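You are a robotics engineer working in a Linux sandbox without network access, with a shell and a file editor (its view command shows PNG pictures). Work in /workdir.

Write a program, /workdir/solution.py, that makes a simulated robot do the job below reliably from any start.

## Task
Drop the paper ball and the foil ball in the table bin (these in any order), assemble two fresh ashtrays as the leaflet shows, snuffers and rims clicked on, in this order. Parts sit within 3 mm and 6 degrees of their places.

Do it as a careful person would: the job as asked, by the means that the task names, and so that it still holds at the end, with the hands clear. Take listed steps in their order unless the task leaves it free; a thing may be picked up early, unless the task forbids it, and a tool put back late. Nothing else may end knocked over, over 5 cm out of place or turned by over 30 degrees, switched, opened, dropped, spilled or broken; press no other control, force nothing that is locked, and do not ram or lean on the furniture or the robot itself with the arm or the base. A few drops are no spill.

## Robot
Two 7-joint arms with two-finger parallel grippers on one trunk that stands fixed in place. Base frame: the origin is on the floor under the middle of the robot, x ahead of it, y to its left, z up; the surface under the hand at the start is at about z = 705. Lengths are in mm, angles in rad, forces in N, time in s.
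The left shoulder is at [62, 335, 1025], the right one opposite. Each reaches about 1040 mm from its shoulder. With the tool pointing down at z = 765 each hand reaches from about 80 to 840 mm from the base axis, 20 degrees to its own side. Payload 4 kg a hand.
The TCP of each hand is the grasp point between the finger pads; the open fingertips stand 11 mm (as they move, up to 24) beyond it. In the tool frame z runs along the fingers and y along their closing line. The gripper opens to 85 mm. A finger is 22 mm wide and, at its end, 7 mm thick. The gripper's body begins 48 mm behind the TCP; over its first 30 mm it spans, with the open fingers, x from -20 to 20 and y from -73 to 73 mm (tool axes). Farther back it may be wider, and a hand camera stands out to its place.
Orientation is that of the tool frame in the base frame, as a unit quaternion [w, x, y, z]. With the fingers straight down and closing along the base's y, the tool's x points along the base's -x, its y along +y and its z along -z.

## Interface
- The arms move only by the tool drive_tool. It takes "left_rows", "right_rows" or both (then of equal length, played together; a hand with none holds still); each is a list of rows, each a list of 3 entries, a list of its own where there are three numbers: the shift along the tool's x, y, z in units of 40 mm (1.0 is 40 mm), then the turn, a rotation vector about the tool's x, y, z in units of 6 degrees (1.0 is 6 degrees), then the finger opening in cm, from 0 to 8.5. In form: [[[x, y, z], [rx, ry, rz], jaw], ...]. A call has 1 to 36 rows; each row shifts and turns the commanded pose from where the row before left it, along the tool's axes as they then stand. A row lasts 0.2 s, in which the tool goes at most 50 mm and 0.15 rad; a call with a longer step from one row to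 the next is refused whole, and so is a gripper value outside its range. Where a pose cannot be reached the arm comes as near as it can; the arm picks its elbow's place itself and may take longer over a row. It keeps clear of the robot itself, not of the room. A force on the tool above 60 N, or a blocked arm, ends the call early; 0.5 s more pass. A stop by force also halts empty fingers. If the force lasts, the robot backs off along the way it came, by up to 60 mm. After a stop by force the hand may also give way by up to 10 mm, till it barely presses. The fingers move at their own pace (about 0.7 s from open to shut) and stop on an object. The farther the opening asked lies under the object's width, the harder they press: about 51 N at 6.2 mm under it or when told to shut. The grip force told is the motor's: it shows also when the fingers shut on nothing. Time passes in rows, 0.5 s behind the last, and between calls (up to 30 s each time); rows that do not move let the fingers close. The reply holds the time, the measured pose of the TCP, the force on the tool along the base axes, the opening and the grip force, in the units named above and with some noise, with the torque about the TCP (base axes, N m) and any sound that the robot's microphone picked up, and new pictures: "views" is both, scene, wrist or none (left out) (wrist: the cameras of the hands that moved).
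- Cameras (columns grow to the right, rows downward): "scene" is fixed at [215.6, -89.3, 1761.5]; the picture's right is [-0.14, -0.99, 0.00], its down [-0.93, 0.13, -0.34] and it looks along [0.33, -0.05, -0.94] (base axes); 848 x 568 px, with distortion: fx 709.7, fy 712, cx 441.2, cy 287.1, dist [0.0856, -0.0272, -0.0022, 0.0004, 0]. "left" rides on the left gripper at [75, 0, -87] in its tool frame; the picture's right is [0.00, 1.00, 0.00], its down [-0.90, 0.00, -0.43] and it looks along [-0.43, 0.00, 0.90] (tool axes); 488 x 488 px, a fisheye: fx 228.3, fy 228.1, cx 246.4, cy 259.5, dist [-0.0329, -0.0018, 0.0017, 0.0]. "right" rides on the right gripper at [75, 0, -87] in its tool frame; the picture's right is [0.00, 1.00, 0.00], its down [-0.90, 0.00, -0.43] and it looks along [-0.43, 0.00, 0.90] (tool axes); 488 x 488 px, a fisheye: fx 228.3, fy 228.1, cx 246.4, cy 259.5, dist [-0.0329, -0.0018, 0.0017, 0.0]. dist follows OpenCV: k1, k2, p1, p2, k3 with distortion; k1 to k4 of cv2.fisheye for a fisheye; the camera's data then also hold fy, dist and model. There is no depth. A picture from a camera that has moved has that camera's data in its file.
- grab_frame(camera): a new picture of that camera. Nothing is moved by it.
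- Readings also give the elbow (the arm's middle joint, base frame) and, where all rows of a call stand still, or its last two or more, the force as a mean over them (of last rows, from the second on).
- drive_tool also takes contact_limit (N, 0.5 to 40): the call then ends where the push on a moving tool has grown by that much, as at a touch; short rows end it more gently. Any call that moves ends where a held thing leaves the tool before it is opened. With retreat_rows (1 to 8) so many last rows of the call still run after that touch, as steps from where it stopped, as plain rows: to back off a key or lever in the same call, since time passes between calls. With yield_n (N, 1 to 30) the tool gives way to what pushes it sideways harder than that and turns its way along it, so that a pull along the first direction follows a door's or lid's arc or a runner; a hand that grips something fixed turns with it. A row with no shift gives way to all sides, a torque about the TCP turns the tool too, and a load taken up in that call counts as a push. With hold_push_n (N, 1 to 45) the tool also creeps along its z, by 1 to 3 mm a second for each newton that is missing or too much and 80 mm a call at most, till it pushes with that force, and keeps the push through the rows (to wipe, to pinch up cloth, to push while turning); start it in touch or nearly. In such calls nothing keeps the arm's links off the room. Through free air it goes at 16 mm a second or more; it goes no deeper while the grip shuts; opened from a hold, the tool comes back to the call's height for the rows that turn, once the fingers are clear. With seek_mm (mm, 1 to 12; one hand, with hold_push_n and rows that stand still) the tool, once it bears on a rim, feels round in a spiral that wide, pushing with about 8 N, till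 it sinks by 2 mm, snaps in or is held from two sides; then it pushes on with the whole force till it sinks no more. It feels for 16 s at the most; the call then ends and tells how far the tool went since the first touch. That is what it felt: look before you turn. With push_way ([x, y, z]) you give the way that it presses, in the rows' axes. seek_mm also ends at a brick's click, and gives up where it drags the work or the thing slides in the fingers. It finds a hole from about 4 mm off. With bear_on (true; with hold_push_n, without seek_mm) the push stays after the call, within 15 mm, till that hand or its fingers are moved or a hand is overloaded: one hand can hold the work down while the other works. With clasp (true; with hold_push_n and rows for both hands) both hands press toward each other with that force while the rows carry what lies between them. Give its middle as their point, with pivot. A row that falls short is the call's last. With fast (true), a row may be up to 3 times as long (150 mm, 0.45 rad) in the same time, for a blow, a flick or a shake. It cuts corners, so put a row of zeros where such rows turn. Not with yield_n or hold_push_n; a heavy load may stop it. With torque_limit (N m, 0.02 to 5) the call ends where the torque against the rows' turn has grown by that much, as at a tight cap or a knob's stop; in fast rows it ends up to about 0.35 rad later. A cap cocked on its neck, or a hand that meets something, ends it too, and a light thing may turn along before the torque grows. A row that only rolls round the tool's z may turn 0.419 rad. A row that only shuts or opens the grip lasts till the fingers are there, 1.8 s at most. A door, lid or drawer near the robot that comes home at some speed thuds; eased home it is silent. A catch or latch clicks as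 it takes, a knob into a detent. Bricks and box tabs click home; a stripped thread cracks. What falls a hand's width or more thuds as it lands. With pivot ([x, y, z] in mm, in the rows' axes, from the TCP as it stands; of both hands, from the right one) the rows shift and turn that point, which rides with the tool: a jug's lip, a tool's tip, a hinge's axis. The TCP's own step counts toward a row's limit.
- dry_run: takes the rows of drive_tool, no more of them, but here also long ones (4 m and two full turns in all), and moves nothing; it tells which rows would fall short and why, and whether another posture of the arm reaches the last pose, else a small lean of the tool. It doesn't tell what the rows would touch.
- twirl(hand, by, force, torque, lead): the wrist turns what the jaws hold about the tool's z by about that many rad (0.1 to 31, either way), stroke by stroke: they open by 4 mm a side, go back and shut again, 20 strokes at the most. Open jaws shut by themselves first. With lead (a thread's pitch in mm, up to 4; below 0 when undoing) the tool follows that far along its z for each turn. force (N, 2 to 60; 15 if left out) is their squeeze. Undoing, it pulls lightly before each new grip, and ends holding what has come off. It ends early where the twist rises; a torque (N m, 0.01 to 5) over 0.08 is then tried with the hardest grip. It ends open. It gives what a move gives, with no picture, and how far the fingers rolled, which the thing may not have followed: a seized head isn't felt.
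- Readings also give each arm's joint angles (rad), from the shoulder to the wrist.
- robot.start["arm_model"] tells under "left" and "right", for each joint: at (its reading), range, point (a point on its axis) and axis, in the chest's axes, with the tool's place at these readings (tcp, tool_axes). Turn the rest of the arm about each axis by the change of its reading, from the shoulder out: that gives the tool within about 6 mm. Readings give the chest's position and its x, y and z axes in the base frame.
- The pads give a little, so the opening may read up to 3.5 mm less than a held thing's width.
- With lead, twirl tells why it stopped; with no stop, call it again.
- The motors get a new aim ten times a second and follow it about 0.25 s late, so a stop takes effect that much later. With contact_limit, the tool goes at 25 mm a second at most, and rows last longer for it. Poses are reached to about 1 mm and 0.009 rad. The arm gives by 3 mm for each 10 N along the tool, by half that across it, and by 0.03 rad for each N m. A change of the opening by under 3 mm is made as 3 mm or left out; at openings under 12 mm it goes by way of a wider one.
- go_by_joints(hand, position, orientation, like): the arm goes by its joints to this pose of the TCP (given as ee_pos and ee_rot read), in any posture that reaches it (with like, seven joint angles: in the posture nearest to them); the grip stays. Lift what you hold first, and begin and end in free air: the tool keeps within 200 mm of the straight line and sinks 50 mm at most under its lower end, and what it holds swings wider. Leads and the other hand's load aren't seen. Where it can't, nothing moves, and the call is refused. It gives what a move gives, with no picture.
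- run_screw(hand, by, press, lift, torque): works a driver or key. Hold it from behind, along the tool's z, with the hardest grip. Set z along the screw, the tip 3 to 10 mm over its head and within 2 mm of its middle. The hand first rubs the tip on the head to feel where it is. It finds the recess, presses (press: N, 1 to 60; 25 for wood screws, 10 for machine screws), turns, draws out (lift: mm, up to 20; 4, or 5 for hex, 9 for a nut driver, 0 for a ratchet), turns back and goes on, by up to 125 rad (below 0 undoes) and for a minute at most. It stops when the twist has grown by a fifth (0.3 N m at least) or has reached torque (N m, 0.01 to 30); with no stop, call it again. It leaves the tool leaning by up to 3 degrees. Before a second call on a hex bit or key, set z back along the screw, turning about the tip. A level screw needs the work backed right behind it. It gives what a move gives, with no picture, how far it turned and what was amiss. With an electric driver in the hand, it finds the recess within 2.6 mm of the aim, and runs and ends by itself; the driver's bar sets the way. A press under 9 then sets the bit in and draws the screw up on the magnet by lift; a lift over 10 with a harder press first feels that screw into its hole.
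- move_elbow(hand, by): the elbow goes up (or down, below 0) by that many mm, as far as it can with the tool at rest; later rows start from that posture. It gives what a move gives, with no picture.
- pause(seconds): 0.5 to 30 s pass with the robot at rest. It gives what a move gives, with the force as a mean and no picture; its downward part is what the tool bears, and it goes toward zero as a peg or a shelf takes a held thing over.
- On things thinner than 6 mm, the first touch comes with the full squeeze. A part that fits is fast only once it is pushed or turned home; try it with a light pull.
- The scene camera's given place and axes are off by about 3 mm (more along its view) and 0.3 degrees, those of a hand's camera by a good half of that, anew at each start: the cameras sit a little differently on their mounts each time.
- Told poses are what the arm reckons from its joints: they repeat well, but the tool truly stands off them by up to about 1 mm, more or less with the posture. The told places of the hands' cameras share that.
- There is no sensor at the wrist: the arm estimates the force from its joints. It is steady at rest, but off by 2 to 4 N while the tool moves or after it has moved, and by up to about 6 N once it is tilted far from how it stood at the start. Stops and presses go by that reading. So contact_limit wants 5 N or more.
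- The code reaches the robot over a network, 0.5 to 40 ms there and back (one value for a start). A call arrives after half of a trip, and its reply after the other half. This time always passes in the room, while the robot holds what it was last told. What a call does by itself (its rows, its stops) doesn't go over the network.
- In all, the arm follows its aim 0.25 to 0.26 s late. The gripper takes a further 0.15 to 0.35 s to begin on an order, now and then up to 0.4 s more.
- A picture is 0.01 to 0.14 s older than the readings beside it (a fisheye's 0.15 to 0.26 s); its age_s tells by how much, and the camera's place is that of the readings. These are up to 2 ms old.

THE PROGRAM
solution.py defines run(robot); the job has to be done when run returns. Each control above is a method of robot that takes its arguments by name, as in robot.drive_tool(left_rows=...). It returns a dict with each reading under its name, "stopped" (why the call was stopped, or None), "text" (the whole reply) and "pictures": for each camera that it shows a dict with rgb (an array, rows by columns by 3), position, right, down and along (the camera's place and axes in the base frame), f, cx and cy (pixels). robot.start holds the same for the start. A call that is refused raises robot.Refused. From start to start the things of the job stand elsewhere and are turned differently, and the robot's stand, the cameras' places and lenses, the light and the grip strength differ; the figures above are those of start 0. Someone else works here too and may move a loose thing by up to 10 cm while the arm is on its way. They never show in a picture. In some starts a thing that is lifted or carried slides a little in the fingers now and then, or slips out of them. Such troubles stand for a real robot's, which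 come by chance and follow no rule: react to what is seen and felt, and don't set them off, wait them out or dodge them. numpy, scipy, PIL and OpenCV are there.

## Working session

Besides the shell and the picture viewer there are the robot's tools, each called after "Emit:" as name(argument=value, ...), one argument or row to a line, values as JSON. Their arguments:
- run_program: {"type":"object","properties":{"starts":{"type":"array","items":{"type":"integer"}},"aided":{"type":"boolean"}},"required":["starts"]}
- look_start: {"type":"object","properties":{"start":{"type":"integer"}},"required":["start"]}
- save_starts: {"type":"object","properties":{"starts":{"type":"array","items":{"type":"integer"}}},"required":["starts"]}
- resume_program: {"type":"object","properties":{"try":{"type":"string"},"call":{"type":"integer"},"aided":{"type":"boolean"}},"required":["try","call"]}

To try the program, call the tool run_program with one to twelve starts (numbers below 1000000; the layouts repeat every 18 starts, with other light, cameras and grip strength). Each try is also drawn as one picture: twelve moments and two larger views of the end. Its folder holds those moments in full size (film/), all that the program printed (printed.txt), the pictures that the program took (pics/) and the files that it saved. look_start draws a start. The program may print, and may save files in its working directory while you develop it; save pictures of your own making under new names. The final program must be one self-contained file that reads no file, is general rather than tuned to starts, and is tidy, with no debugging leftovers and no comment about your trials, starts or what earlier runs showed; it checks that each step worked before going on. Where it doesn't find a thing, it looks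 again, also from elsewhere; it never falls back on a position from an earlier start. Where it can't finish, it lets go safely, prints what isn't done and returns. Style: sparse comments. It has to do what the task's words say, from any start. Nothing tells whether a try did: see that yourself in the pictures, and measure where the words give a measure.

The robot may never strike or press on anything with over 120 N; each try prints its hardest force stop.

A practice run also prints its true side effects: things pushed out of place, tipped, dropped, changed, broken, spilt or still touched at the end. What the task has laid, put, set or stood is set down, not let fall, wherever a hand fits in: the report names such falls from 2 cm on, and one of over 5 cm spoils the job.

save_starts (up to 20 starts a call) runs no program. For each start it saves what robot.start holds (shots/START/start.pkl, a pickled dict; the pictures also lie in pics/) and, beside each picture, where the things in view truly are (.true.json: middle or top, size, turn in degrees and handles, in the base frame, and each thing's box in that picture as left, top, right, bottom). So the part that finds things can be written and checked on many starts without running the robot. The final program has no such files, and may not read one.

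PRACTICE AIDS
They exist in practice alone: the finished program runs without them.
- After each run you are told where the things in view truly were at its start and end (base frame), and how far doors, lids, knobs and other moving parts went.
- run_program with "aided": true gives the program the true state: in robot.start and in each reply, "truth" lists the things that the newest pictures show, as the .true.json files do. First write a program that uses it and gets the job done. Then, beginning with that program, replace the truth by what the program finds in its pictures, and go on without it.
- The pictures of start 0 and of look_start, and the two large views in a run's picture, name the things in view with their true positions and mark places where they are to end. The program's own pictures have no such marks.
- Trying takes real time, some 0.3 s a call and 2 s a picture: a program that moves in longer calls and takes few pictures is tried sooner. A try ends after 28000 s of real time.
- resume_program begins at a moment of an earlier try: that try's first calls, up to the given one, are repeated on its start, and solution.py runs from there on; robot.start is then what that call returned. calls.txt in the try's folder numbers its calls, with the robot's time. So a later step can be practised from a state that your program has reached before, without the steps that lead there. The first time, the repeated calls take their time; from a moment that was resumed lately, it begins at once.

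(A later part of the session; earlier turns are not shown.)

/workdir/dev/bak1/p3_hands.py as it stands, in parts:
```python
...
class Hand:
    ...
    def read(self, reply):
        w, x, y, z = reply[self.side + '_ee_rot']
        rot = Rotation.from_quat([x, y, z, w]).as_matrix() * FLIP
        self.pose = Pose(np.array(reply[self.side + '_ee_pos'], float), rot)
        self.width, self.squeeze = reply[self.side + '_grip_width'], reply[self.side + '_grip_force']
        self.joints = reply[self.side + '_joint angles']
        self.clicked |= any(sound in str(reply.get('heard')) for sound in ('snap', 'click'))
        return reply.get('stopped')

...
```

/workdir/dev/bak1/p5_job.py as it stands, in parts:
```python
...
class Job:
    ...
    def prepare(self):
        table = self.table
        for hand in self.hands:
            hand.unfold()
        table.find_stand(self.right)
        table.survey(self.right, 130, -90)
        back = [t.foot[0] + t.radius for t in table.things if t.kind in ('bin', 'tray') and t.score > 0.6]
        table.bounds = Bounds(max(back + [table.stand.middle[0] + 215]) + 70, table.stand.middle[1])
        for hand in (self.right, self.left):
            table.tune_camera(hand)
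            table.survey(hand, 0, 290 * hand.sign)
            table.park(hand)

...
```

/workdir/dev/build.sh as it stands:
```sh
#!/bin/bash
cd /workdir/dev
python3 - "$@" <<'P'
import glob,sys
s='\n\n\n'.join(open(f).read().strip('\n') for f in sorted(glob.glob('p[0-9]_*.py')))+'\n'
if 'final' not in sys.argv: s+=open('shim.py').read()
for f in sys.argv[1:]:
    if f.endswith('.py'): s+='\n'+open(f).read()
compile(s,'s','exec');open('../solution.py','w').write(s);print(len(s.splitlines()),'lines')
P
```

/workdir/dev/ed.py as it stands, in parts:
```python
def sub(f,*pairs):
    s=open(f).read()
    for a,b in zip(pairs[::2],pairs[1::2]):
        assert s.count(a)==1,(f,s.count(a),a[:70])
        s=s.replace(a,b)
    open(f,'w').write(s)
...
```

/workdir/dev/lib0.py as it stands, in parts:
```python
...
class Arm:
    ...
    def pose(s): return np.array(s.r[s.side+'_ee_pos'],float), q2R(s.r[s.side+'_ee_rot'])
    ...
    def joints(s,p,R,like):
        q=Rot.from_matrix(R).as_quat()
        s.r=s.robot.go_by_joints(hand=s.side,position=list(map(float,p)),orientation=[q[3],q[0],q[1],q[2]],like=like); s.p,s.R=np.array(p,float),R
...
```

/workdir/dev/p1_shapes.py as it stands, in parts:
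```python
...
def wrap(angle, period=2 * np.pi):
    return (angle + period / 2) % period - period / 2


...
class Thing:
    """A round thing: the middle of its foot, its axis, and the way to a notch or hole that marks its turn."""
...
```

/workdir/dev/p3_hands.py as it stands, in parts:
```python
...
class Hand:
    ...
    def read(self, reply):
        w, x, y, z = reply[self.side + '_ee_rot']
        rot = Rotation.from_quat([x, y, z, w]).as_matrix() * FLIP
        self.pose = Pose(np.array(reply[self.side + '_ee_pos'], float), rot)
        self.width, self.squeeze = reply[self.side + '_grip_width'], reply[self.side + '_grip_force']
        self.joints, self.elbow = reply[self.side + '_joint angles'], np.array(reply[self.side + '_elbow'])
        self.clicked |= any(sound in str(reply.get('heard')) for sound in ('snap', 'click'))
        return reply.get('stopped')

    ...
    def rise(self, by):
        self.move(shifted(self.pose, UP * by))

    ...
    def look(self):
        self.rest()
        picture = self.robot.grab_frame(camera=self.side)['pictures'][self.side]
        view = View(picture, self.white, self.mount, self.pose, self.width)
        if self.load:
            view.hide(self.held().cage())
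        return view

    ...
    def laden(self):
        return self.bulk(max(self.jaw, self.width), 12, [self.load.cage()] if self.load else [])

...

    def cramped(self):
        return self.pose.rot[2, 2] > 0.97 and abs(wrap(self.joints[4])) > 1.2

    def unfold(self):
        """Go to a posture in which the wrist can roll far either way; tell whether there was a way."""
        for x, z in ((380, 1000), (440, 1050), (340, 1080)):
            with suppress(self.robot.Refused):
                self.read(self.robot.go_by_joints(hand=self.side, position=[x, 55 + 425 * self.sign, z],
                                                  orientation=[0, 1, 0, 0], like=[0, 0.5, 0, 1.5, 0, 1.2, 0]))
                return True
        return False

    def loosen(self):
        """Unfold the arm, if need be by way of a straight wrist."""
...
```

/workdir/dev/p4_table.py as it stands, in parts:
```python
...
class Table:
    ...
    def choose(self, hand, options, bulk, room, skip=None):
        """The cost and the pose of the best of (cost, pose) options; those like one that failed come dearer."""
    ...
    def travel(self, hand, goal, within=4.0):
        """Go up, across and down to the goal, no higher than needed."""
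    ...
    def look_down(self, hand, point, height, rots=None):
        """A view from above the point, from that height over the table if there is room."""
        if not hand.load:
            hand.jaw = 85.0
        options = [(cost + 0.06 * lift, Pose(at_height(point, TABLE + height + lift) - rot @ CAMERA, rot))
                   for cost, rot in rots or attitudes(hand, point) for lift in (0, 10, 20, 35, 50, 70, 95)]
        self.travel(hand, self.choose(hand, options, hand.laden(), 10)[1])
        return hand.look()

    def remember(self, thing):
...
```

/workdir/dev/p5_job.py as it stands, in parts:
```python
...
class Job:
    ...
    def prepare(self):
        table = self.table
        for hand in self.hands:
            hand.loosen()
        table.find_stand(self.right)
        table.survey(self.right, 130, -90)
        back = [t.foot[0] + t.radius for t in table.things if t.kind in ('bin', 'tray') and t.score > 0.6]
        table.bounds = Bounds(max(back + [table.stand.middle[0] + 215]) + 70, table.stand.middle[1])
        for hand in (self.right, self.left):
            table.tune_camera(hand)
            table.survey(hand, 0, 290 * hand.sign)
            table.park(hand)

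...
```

```bash
cd /workdir && grep -n -i "joints\|refus" runs/017_start89/calls.txt; tail -25 runs/017_start89/log.txt | cut -c1-220; cat dev/shim.py; cat dev/x_drop.py; cat dev/x_snuf.py
```

```text
1:1 6.6 s go_by_joints
2:2 14.0 s go_by_joints
 474.6 c321 narrow -0.30 [-0.5  0.9 -0. ]
 474.6 c321  choose pick_to_tip cost 14.6 [ 582.4 -262.8  739.6] [-0.   0.   0.  30.1]
 478.8 c323  feel False [ 581.3 -262.1  739. ] left [-1.1  0.7 -0.6] F [-1.  -0.2  0.5] None
 480.9 c324  grip 10.0 17.8 40.6
 487.9 c327  feel True [ 493.4 -353.4  739. ] left [1.  0.9 9.9] F [-1.1  0.   1.2] foot 722.7
 489.4 c328  grip 25.8 25.5 0.0
 493.3 c332  look 58 locate right [ 493.  -352.3  890.8] yaw -10 twist -0.15 [-0.1  0.5 -0.1  2.1  0.1  0.5 -0.2]
 493.3 c332 located lying snuffer [ 492.3 -354.7  719. ] tilt 90.0 sc 1.01 ERR [-0.7 -0.7 -3. ] true tilt 90 yaw 150.0
 496.3 c335  look 59 top_end right [ 554.3 -254.4  840.4] yaw -32 twist -0.82 [ 0.3  0.7  0.1  1.9 -0.1  0.5 -0.7]
 499.3 c338  look 60 top_end right [ 431.8 -451.2  840.7] yaw -32 twist -0.31 [-0.3  0.6 -0.   2.3  0.   0.2 -0.3]
 499.3 c338 narrow -0.25 [0.5 0.9 0. ]
 499.3 c338 narrow -0.47 [-0.5 -0.9 -0. ]
 506.6 c341  feel False [ 499.5 -342.6  740.9] left [-0.4 -1.   0.6] F [-1.6 -1.6  2.3] None
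 508.2 c342  grip 10.0 19.6 40.1
 508.9 c343  choose set_down cost 21.8 [ 574.9 -332.4  736.2] [ -0.1 -54.9   0.   -0. ]
 522.1 c347  feel True [ 575.1 -332.2  735.8] left [0.2 0.2 9.6] F [-1.1  3.6 -1. ] foot 712.7
 523.6 c348  grip 27.6 27.6 0.0
 530.1 c352  look 61 locate right [ 593.  -330.   892.2] yaw 20 twist 0.40 [ 0.4  0.8  0.8  1.8  2.4 -0.9 -2.1]
 530.1 c352 located snuffer [ 593.9 -331.   718. ] tilt 0.0 sc 1.00 ERR [ 0.9  1.  -4. ] true tilt 0 yaw 126.0
 532.6 c355  look 62 pick_part right [ 664.3 -303.8  871.1] yaw 20 twist 0.34 [ 0.4  0.9  0.8  1.5  2.4 -1.  -2.2]
 532.6 c355 measured snuffer [ 593.7 -331.   722. ] tilt 0.0 sc 1.00 ERR [0.7 1.  0. ] true tilt 0 yaw 126.0
 537.3 c358  feel False [ 592.9 -330.6  739.9] left [-0.8  0.4 -0.9] F [-1.6 -0.4 -0.6] None
 539.0 c359  grip 10.0 18.5 36.0
 554.2 c373  feel True [ 613.3 -341.4  740.1] left [-0.2  0.6  9.9] F [-1.1 -0.7  0.6] foot 712.9
 555.6 c374  grip 26.5 26.9 0.2


# ================= development shim
import pickle as _pk, sys as _sys, time as _time, traceback as _tb
np.set_printoptions(precision=1, suppress=True, linewidth=200)
_N={'dish':'steel dish','liner':'black liner','grate':'steel grate','snuffer':'brass snuffer','lying snuffer':'brass snuffer','rim':'notched rim','bin':'table bin','tray':'shallow used ashtray','foil ball':'foil ball','paper ball':'paper ball','seated dish':'steel dish'}
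class _S: truth=[];t=0;n=0;calls=0;log=None;short=[];job=None
def _p(*a):
    _S.log.write('%6.1f c%d '%(_S.t,_S.calls)+' '.join(str(x) for x in a)+'\n');_S.log.flush()
def _err(t):
    c=[q for q in _S.truth if q['name']==_N.get(t.kind)]
    s='%s %s tilt %.1f sc %.2f'%(t.kind,t.middle,t.tilt,t.score)
    if np.any(t.mark): s+=' yaw %.1f'%np.degrees(bearing(t.mark))
    if not c: return s
    q=min(c,key=lambda q:apart(q['centre'],t.middle))
    return s+' ERR %s true tilt %s yaw %s'%(t.middle-q['centre'],q['tilt'],q['yaw'])
class _Robot:
    def __init__(s,r): s.r=r;s.start=r.start;s.Refused=r.Refused
    def __getattr__(s,n):
        def f(**k):
            _S.calls+=1
            r=getattr(s.r,n)(**k)
            if 'time' in r:_S.t=r['time']
            if 'left_elbow' in r:_S.last=r
            if 'hold_push_n' in k or 'contact_limit' in k:
                h=[a for a in k if 'rows' in a][0][:-5];_S.F=np.array(r[h+'_ft_force'])
                if 'hold_push_n' in k:_p(' push',k['hold_push_n'],r[h+'_ee_pos'],_S.F)
            if 'truth' in r and n=='grab_frame':_S.truth=r['truth']
            if r.get('stopped') and 'changed by' not in r['stopped']:_p('STOP',r['stopped']);'left the tool' in r['stopped'] or 'it sank' in r['stopped'] or _S.short.append('%.0f STOP %s'%(_S.t,r['stopped'][30:85]))
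            if r.get('heard'):
                _p('HEARD',r['heard'],{a:b for a,b in k.items() if 'rows' not in a});_S.short.append('%.0f %s%s'%(_S.t,r['heard'],k.get('hold_push_n','')))
            if 'seek_mm' in k:_p('SEEK',r['text'][-300:].replace('\n',' | '));_S.short.append('%.0f seek'%_S.t)
            if n=='dry_run':_p('DRY',[a for a in r if 'short' in a],r['text'][:160].replace('\n',' | '))
            return r
        return f
def _wrap(cls,name,after):
    old=getattr(cls,name)
    def f(self,*a,**k):
        r=old(self,*a,**k);after(self,r,*a);return r
    setattr(cls,name,f)
def _look(h,v):
    f=_sys._getframe(2);tags=[]
    while f and f.f_code.co_name not in('persist','run'):
        if f.f_code.co_name not in('f','look_down'):tags.append(f.f_code.co_name)
        f=f.f_back
    T=_S.job.table;d=lambda t:t and (t.kind,t.foot,t.axis,t.score,t.mark)
    _S.n+=1
    _pk.dump(dict(picture={k:x for k,x in v.picture.items() if k!='rgb'},png=cv2.imencode('.png',v.picture['rgb'])[1],white=h.white,mount=h.mount,pose=tuple(h.pose),width=h.width,side=h.side,truth=_S.truth,load=d(h.load),things=[d(t) for t in T.things],stand=T.stand and (T.stand.middle,T.stand.angle),built={k:list(x) for k,x in T.built.items()},tags=tags,t=_S.t),open('v%03d_%s.pkl'%(_S.n,tags[0]),'wb'))
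    _p(' look',_S.n,tags[0],h.side,v.position,'yaw %.0f twist %.2f'%(np.degrees(h.angles(h.pose)[1]),h.angles(h.pose)[1]-h.azimuth(h.pose.position)),np.array(_S.last[h.side+'_joint angles']))
_wrap(Hand,'look',_look)
_wrap(Hand,'feel',lambda h,r,p,*a:_p(' feel',r,h.pose.position,'left',h.pose.position-p.position,'F',_S.F,h.load and 'foot %.1f'%h.held().foot[2]))
_wrap(Hand,'grip',lambda h,r,o:_p(' grip %.1f'%o,h.width,h.squeeze))
_wrap(Table,'locate',lambda T,r,*a:_p('located',_err(r[0])))
_wrap(Table,'choose',lambda T,r,h,*a:r[0]>6 and _p(' choose',_sys._getframe(2).f_code.co_name,'cost %.1f'%r[0],r[1].position,np.degrees(np.hstack(h.angles(r[1])))))
_wrap(Table,'tune_camera',lambda T,r,h:_p('mount',h.side,h.mount[:3],np.degrees(h.mount[3:]),T.stand.middle,np.degrees(T.stand.angle),T.stand.score))
_wrap(Job,'prepare',lambda J,r:[_p(' known',_err(t)) for t in J.table.things])
_wrap(Job,'measure',lambda J,r,*a:_p('measured',_err(r)))
_wrap(Job,'see_load',lambda J,r,h,*a:_p('load',h.load.foot,np.degrees(h.load.axis[:2]),_err(h.held())))
_wrap(Job,'see_seat',lambda J,r,h,*a:_p('seat',r,'loadx %.0f'%(h.held().foot[0]-r[0]),r-J.table.seat(h.side),'angle %.1f'%np.degrees(J.table.stand.angle)))
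_wrap(Job,'seated',lambda J,r,*a:_p('seated',r and _err(r)))
_wrap(Job,'persist',lambda J,r,h,s,k:_p('DONE',h.side,k,'cpu %.0f'%_time.process_time(),'\n'))
def _mi(s,*a): _p('MISHAP',*a);_S.short.append('%.0f MISHAP %s'%(_S.t,a[0]));Exception.__init__(s,*a)
Mishap.__init__=_mi
def _ji(J,r,*a):_S.job=J
_wrap(Job,'__init__',_ji)
_run=run
def run(robot):
    _S.log=open('log.txt','w')
    try:_run(_Robot(robot))
    except Exception:_p(_tb.format_exc());print(_tb.format_exc()[-200:])
    print('; '.join(x for x in _S.short if 'snap' not in x and 'thud' not in x).replace('MISHAP the','M')[-700:])

def _wf(name,after):
    old=globals()[name]
    def f(*a,**k):
        r=old(*a,**k);after(r,*a);return r
    globals()[name]=f
_wf('shows_in_bin',lambda r,*a:(_p('in bin',r)))
_wf('upside_down',lambda r,v,s:r and (_p('UPSIDE'),_S.short.append('%.0f upside'%_S.t)))
_wrap(Job,'aligned',lambda J,r,h,v,t:(_p('aligned',r,_err(t)),r or _S.short.append('%.0f turn %s'%(_S.t,t.kind))))
_wf('narrow_bore',lambda r,v,s:_p('narrow %.2f'%r,s.axis))
class _X: rng=None;n={}
_drive=Hand.drive
def _dr(h,rows,**o):
    if _X.rng is None:_X.rng=np.random.default_rng(int(h.robot.start['pictures']['left']['rgb'].sum()))
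    f=_sys._getframe(1);names=[]
    while f:names.append(f.f_code.co_name);f=f.f_back
    if h.load and not o and len(rows)>5 and 'travel' in names and ("look_down" in names or "ball" in h.load.kind) and 'give_up' not in names:
        key=(h.side,h.load.kind)
        if key not in _X.n:
            _X.n[key]=1
            if _X.rng.random()<(0.15 if "ball" in key[1] else 0.6 if "snuffer" in key[1] else 0.3):
                k=int(len(rows)*_X.rng.uniform(0.2,1.0))-2;k=max(k,0)
                _p('INJECT',key,k,len(rows));_S.short.append('%.0f DROP %s'%(_S.t,key[1]))
                rows=[[a,b,j if i<k else (h.width+6)/10] for i,(a,b,j) in enumerate(rows[:k+4])]
                _drive(h,rows);h.rest(3);return True
    return _drive(h,rows,**o)
Hand.drive=_dr
_li=lower_into
def lower_into(h,pose,part):
    if _X.rng.random()<0.0:
        d=1.8*heading(_X.rng.uniform(0,6.3));_p('OFFSET',d);pose=shifted(pose,d)
    t=_S.t;r=_li(h,pose,part)
    if _S.t-t>12:_S.short.append('%.0f lower %s %.0fs %s'%(t,h.load.kind,_S.t-t,r))
    return r

_pp=Job.place_part
def _pp2(J,h):
    key=(h.side,h.load.kind)
    if key[1]=='snuffer' and key not in _X.n and _X.rng.random()<0.3:
        _X.n[key]=1;rim=J.table.best(h,['rim']);inrim=_X.rng.random()<0.6
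        p=(rim.foot+25*UP+_X.rng.uniform(10,24)*heading(_X.rng.uniform(0,6.3))) if inrim else J.table.seat(h.side,772)+_X.rng.uniform(10,25)*heading(_X.rng.uniform(0,6.3))
        J.table.travel(h,Pose(p-h.pose.rot@h.load.foot,h.pose.rot))
        _p('INJECT special',inrim);_S.short.append('%.0f DROP in %s'%(_S.t,'rim' if inrim else 'stack'))
        h.grip(30);raise Mishap('the snuffer slipped out')
    return _pp(J,h)
Job.place_part=_pp2
class _X: rng=None;n={}
_pp=Job.place_part
def _pp2(J,h):
    if _X.rng is None:_X.rng=np.random.default_rng(int(h.robot.start['pictures']['left']['rgb'].sum()))
    key=(h.side,h.load.kind);R=_X.rng
    if key[1]=='snuffer' and _X.n.get(key,0)<2:
        _X.n[key]=_X.n.get(key,0)+1;rim=J.table.best(h,['rim']);w=R.choice(['rim','stack','near']);way=heading(R.uniform(0,6.3))
        seat=J.table.seat(h.side,772)
        p={'rim':rim.foot+25*UP+R.uniform(5,30)*way,'stack':seat+R.uniform(8,28)*way,'near':seat+R.uniform(58,85)*heading(h.sign*R.uniform(0.9,1.9))}[w]
        J.table.travel(h,Pose(p-h.pose.rot@h.load.foot,h.pose.rot))
        _p('INJECT special',w);_S.short.append('%.0f DROP %s'%(_S.t,w))
        h.grip(30);raise Mishap('the x')
    return _pp(J,h)
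Job.place_part=_pp2
```

```bash
cd /workdir && tail -12 runs/017_start89/calls.txt; tail -8 solution.py
```

```text
362 543.1 s drive_tool
363 543.9 s drive_tool
364 545.0 s drive_tool
365 546.1 s drive_tool
366 546.9 s drive_tool
367 549.5 s drive_tool
368 550.2 s drive_tool
369 551.0 s drive_tool
370 554.2 s drive_tool
371 555.6 s drive_tool
372 556.3 s drive_tool
373 558.8 s drive_tool

def run(robot):
    robot.start['pictures']=robot.grab_frame(camera='right')['pictures']
    h=Hand(robot,'right');print(h.joints,h.pose.position)
    u=h.unfold
    def un():
        r=u();print(r,h.joints,h.pose.position);return r
    h.unfold=un;h.loosen();print(h.joints,h.pose.position)
```

```bash
cd /workdir/dev && cat > x_t.py <<'E'
def run(robot):
    robot.start['pictures']=robot.grab_frame(camera='right')['pictures']
    class R:
        Refused=robot.Refused;start=robot.start
        def __getattr__(s,n):
            def f(**k):
                try:return getattr(robot,n)(**k)
                except robot.Refused as e:print('REF',n,e);raise
            return f
    h=Hand(R(),'right');h.jaw=10.;print(h.joints,h.pose.position)
    h.load=Thing('snuffer',[0,0,-27])
    u=h.unfold
    def un():
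        r=u();print(r,h.joints,h.pose.position);return r
    h.unfold=un;h.loosen();print(h.joints,h.pose.position,h.width)
E
./build.sh final x_t.py
```

```text
1540 lines
```

Emit:
resume_program(
  try="017_start89",
  call=360,
)

```text
start 89: the program ran to its end; ended at 551 s after 11 calls; force stops 0; side effects: snuffer right is still touched; picture: runs/020_start89/film.png
truly, at the start (base frame, mm): paper ball middle [751.0, -42.0, 720.0], turned -61.0 degrees; table bin middle [729.0, -235.0, 755.0], turned -92.0 degrees; foil ball middle [777.0, -87.0, 720.0], turned -61.0 degrees; ashtray stand middle [557.0, -52.0, 716.0], turned -88.0 degrees; steel dish middle [474.0, 140.0, 730.0], turned 86.0 degrees; black liner middle [605.0, 137.0, 731.0], turned 154.0 degrees; steel grate middle [642.0, 289.0, 720.0], turned -88.0 degrees; steel dish middle [490.0, -252.0, 730.0], turned -90.0 degrees; black liner middle [608.0, -252.0, 731.0], turned -90.0 degrees; steel grate middle [608.0, -384.0, 720.0], turned -90.0 degrees; brass snuffer middle [583.0, 214.0, 722.0], turned -176.0 degrees; notched rim middle [454.0, 351.0, 718.0], turned 149.0 degrees; brass snuffer middle [506.0, -340.0, 722.0], turned 53.0 degrees; notched rim middle [493.0, -439.0, 720.0], turned -1.0 degrees; green parts board middle [536.0, 222.0, 709.0], turned -89.0 degrees; green parts board middle [548.0, -318.0, 709.0], turned -90.0 degrees
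truly, at the end (base frame, mm): paper ball middle [734.0, -230.0, 720.0], turned -56.0 degrees; table bin middle [729.0, -235.0, 755.0], turned -92.0 degrees; foil ball middle [748.0, -256.0, 721.0], turned 76.0 degrees; ashtray stand middle [557.0, -52.0, 716.0], turned -88.0 degrees; steel dish middle [555.0, 3.0, 738.0], turned -13.0 degrees; black liner middle [555.0, 3.0, 743.0], turned 74.0 degrees; steel grate middle [554.0, 3.0, 748.0], turned 93.0 degrees; steel dish middle [560.0, -107.0, 738.0], turned 20.0 degrees; black liner middle [560.0, -107.0, 743.0], turned 0.0 degrees; steel grate middle [560.0, -107.0, 748.0], turned -88.0 degrees; brass snuffer middle [583.0, 214.0, 722.0], turned -176.0 degrees; notched rim middle [454.0, 351.0, 718.0], turned 149.0 degrees; brass snuffer middle [379.0, -370.0, 980.0], turned 128.0 degrees; notched rim middle [513.0, -225.0, 720.0], turned 0.0 degrees; green parts board middle [536.0, 222.0, 709.0], turned -89.0 degrees; green parts board middle [548.0, -318.0, 709.0], turned -90.0 degrees
[0.415, 0.956, 0.745, 1.552, 2.382, -0.939, -2.208] [ 593.4 -330.5  765.3]
REF go_by_joints it found no way there; nothing moved
REF go_by_joints it found no way there; nothing moved
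REF go_by_joints it found no way there; nothing moved
False [0.473, 0.717, 0.892, 1.351, 2.585, -1.328, -2.365] [ 593.4 -329.8  950.4]
REF go_by_joints it found no way there; nothing moved
REF go_by_joints it found no way there; nothing moved
REF go_by_joints it found no way there; nothing moved
False [0.852, 0.129, 1.103, 1.939, 2.386, -0.012, -1.869] [ 650.1 -450.3 1181.2]
[1.105, 0.382, 1.632, 1.955, 2.733, -1.234, -2.115] [ 380.9 -369.6  998.1] 18.5
```

```bash
cd /workdir/dev && cat ed.py && python3 - <<'E'
from ed import *
s=open('p3_hands.py').read()
i=s.index("    def cramped(self):")
s=s[:i]+'''    def cramped(self):
        return not self.load and self.pose.rot[2, 2] > 0.97 and abs(wrap(self.joints[4])) > 1.2

    def unfold(self):
        """Go, with an empty hand, to a posture in which the wrist can roll far either way."""
        if self.pose.position[2] < 950:
            self.rise(950 - self.pose.position[2])
        for x, z in ((380, 1000), (440, 1050), (340, 1080)):
            with suppress(self.robot.Refused):
                self.read(self.robot.go_by_joints(hand=self.side, position=[x, 55 + 425 * self.sign, z],
                                                  orientation=[0, 1, 0, 0], like=[0, 0.5, 0, 1.5, 0, 1.2, 0]))
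                return
'''
s=s.replace("""        self.joints, self.elbow = reply[self.side + '_joint angles'], np.array(reply[self.side + '_elbow'])
""","""        self.joints = reply[self.side + '_joint angles']
""")
open('p3_hands.py','w').write(s)
s=open('p5_job.py').read().replace('hand.loosen()','hand.unfold()')
open('p5_job.py','w').write(s)
sub('p4_table.py',"""        self.travel(hand, self.choose(hand, options, hand.laden(), 10)[1])
        return hand.look()
""","""        _, pose = self.choose(hand, options, hand.laden(), 10)
        self.travel(hand, pose)
        if hand.cramped():
            hand.unfold()
            self.travel(hand, pose)
        return hand.look()
""")
E
grep -n "elbow\|loosen" p*.py; cd ../runs; python3 - <<'E'
import glob,re
n=0;c=0
for f in sorted(glob.glob('01[0-7]_*/log.txt')):
    for l in open(f):
        m=re.search(r'look \d+ (\w+) (\w+) \[.*?\] yaw.*\[(.*)\]',l)
        if m:
            j=[float(x) for x in m[3].split()];n+=1
            if abs((j[4]+3.14159)%6.28318-3.14159)>1.2:c+=1;print(f,l.strip()[:150])
print(n,c)
E
```

```text
def sub(f,*pairs):
    s=open(f).read()
    for a,b in zip(pairs[::2],pairs[1::2]):
        assert s.count(a)==1,(f,s.count(a),a[:70])
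        s=s.replace(a,b)
    open(f,'w').write(s)
def span(f,a,b,new):
    s=open(f).read();assert s.count(a)==1,(f,s.count(a),a);i=s.index(a);j=s.index(b,i) if b else len(s)
    open(f,'w').write(s[:i]+new+s[j:])
p3_hands.py:61:        """A cost that grows toward the ends of the reach and of the wrist's joints, with the elbow up."""
014_start57/log.txt 427.5 c321  look 55 pick_part right [ 352.3 -144.   878.6] yaw 47 twist 0.34 [-0.1  1.2 -1.5  2.5  1.6  1.5 -1.6]
014_start57/log.txt 438.1 c329  look 56 locate right [ 339.9 -204.4  887.4] yaw 100 twist 1.54 [-0.6  1.4 -1.8  2.3  1.3  1.6  0.1]
014_start57/log.txt 442.7 c332  look 57 pick_part right [ 399.2 -179.2  869.8] yaw 10 twist -0.28 [-0.3  1.3 -1.5  2.3  1.4  1.4 -1.9]
014_start57/log.txt 453.9 c340  look 58 locate right [ 337.8 -204.4  887.5] yaw 100 twist 1.54 [-0.6  1.4 -1.8  2.3  1.3  1.6  0.1]
014_start57/log.txt 464.9 c348  look 60 locate right [ 342.2 -201.1  888.5] yaw -40 twist -1.37 [-0.2  1.  -1.3  2.3  1.2  1.  -2.6]
014_start57/log.txt 468.8 c351  look 61 pick_part right [ 373.3 -199.7  886.1] yaw -3 twist -0.53 [-0.2  1.2 -1.5  2.5  1.6  1.5 -2.4]
014_start57/log.txt 479.0 c359  look 62 locate right [ 334.6 -198.7  887.8] yaw -50 twist -1.57 [-0.2  1.2 -1.6  2.3  1.3  1.3 -3. ]
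014_start57/log.txt 485.8 c365  look 64 locate right [ 339.7 -200.9  887.6] yaw -40 twist -1.38 [-0.2  1.2 -1.6  2.3  1.3  1.4 -2.8]
014_start57/log.txt 489.5 c368  look 65 locate right [ 457.5 -193.4  953.4] yaw 10 twist -0.21 [-0.4  1.3 -1.9  2.1  1.2  1.7 -1.5]
014_start57/log.txt 493.6 c371  look 66 locate right [ 332.4 -199.8  887.8] yaw -50 twist -1.58 [-0.2  1.2 -1.6  2.3  1.3  1.3 -3. ]
014_start57/log.txt 500.1 c377  look 68 locate right [ 334.1 -198.8  888.1] yaw -50 twist -1.57 [-0.2  1.1 -1.4  2.3  1.2  1.1 -2.9]
014_start57/log.txt 508.8 c383  look 70 locate right [ 457.6 -342.5  953.6] yaw 10 twist 0.23 [-0.9  1.3 -1.9  2.1  1.2  1.7 -1.1]
014_start57/log.txt 512.8 c386  look 71 locate right [458.5 -42.7 953.4] yaw 20 twist -0.34 [-0.1  1.2 -1.7  1.8  1.2  1.6 -1.4]
014_start57/log.txt 516.3 c389  look 72 locate right [ 579.2 -191.8  952.8] yaw 21 twist 0.10 [-0.4  1.3 -1.7  1.7  1.3  1.7 -0.9]
014_start57/log.txt 519.6 c392  look 73 locate right [ 577.  -343.   952.9] yaw 10 twist 0.21 [-0.8  1.3 -1.8  1.8  1.3  1.7 -0.9]
014_start57/log.txt 528.6 c398  look 75 locate right [579.8 -44.4 952.2] yaw 20 twist -0.19 [-0.1  1.2 -1.5  1.5  1.2  1.6 -1. ]
014_start57/log.txt 532.3 c401  look 76 locate right [339.5 105.6 952.7] yaw 50 twist -0.17 [ 0.3  1.2 -1.6  1.7  1.2  1.5 -1.2]
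014_start57/log.txt 537.4 c404  look 77 locate right [ 460.4 -490.   951.3] yaw -10 twist 0.24 [-1.2  1.3 -1.8  2.   1.2  1.6 -1. ]
014_start57/log.txt 542.6 c407  look 78 locate right [460.5 106.8 954.1] yaw 30 twist -0.37 [ 0.3  1.2 -1.5  1.5  1.2  1.6 -1.2]
014_start57/log.txt 547.2 c410  look 79 locate right [ 680.2 -192.8  952. ] yaw 30 twist 0.34 [-0.4  1.3 -1.6  1.3  1.3  1.7 -0.4]
014_start57/log.txt 550.4 c413  look 80 locate right [ 677.6 -342.6  952.9] yaw 10 twist 0.21 [-0.6  1.3 -1.6  1.4  1.3  1.7 -0.6]
014_start57/log.txt 554.3 c416  look 81 locate right [678.2 -41.8 952.3] yaw 10 twist -0.30 [ 0.   1.3 -1.5  1.1  1.3  1.6 -0.9]
014_start57/log.txt 559.6 c419  look 82 locate right [ 577.7 -492.3  952.7] yaw 0 twist 0.34 [-1.   1.3 -1.7  1.6  1.3  1.6 -0.6]
014_start57/log.txt 565.5 c422  look 83 locate right [580.5 106.6 949.9] yaw 30 twist -0.21 [ 0.3  1.3 -1.5  1.1  1.3  1.6 -0.8]
014_start57/log.txt 571.4 c425  look 84 locate right [ 677.4 -491.   954.6] yaw 0 twist 0.28 [-0.8  1.3 -1.6  1.3  1.3  1.7 -0.5]
014_start57/log.txt 576.5 c428  look 85 locate right [680.1 106.8 952. ] yaw 30 twist -0.11 [ 0.4  1.3 -1.4  0.6  1.3  1.7 -0.4]
014_start57/log.txt 593.1 c442  look 86 locate right [458.7 106.3 953.7] yaw 40 twist -0.17 [ 0.2  1.2 -1.5  1.5  1.2  1.5 -1. ]
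014_start57/log.txt 596.3 c445  look 87 locate right [340.4 105.6 953.3] yaw 50 twist -0.16 [ 0.3  1.2 -1.5  1.7  1.2  1.5 -1.1]
014_start57/log.txt 600.1 c448  look 88 locate right [579.7 105.9 950.9] yaw 50 twist 0.18 [ 0.2  1.3 -1.5  1.1  1.3  1.6 -0.4]
014_start57/log.txt 603.6 c451  look 89 locate right [460.6 -43.6 952.9] yaw 50 twist 0.28 [-0.2  1.2 -1.6  1.8  1.2  1.5 -0.8]
014_start57/log.txt 610.8 c457  look 91 locate right [ 342.1 -218.3  887.4] yaw 100 twist 1.59 [-0.7  1.5 -1.8  2.3  1.3  1.7  0.1]
014_start57/log.txt 616.6 c462  look 92 pick_part right [ 258.  -150.8  847.6] yaw 139 twist 1.96 [-0.2  1.2 -1.5  2.5  1.6  1.5  0.1]
014_start57/log.txt 626.6 c470  look 93 locate right [ 338.1 -203.7  887.8] yaw 100 twist 1.54 [-0.7  1.3 -1.7  2.3  1.3  1.5  0.1]
014_start57/log.txt 641.9 c483  look 96 pick_part right [ 355.3 -241.1  883.8] yaw -40 twist -1.18 [-0.2  1.1 -1.4  2.5  1.6  1.3 -3.1]
014_start57/log.txt 651.2 c491  look 97 locate right [ 334.1 -198.2  888.8] yaw -50 twist -1.57 [-0.2  1.2 -1.6  2.3  1.3  1.4 -3. ]
014_start57/log.txt 657.9 c497  look 99 locate right [ 339.1 -201.   887.7] yaw -40 twist -1.37 [-0.2  1.2 -1.6  2.3  1.3  1.4 -2.8]
014_start57/log.txt 662.8 c500  look 100 pick_part right [ 420.1 -156.3  855. ] yaw 50 twist 0.44 [-0.5  1.6 -1.8  2.   1.3  1.7 -0.7]
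014_start57/log.txt 669.0 c505  look 101 locate right [ 347.3 -205.1  887.9] yaw 90 twist 1.37 [-0.6  1.5 -1.8  2.3  1.3  1.7 -0.1]
014_start57/log.txt 674.9 c509  look 102 pick_part right [ 237.9 -195.1  843.4] yaw 180 twist 2.67 [-0.2  1.2 -1.5  2.5  1.6  1.5  0.8]
014_start57/log.txt 686.0 c517  look 103 locate right [ 339.8 -204.4  887.5] yaw 100 twist 1.54 [-0.7  1.2 -1.6  2.3  1.3  1.4  0.1]
014_start57/log.txt 690.0 c520  look 104 pick_part right [ 391.5 -155.9  867. ] yaw 30 twist 0.07 [-0.3  1.1 -1.4  2.3  1.4  1.2 -1.5]
014_start57/log.txt 701.3 c528  look 105 locate right [ 339.2 -203.7  888.2] yaw 100 twist 1.54 [-0.6  1.4 -1.8  2.3  1.3  1.6  0.1]
014_start57/log.txt 712.6 c536  look 107 locate right [ 343.1 -201.7  887.9] yaw -40 twist -1.37 [-0.2  1.  -1.4  2.3  1.2  1.  -2.7]
016_start85/log.txt 714.5 c495  look 77 top_end right [ 407.5 -467.9  841.8] yaw -33 twist -0.25 [ 0.4  0.9  1.   2.4 -1.3  0.8  1.1]
016_start85/log.txt 764.3 c532  look 83 top_end right [ 402.6 -334.9  842.6] yaw -60 twist -1.24 [ 1.   1.   1.2  2.3 -1.3  0.9  0.1]
017_start89/log.txt 530.1 c352  look 61 locate right [ 593.  -330.   892.2] yaw 20 twist 0.40 [ 0.4  0.8  0.8  1.8  2.4 -0.9 -2.1]
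017_start89/log.txt 532.6 c355  look 62 pick_part right [ 664.3 -303.8  871.1] yaw 20 twist 0.34 [ 0.4  0.9  0.8  1.5  2.4 -1.  -2.2]
4488 47
```

```bash
cd /workdir/dev && ./build.sh && grep -n "cramped\|unfold" p*.py
```

```text
1596 lines
p3_hands.py:153:    def cramped(self):
p3_hands.py:156:    def unfold(self):
p4_table.py:128:        if hand.cramped():
p4_table.py:129:            hand.unfold()
p5_job.py:73:            hand.unfold()
p5_job.py:129:                if hand.cramped():
p5_job.py:130:                    hand.unfold()
```

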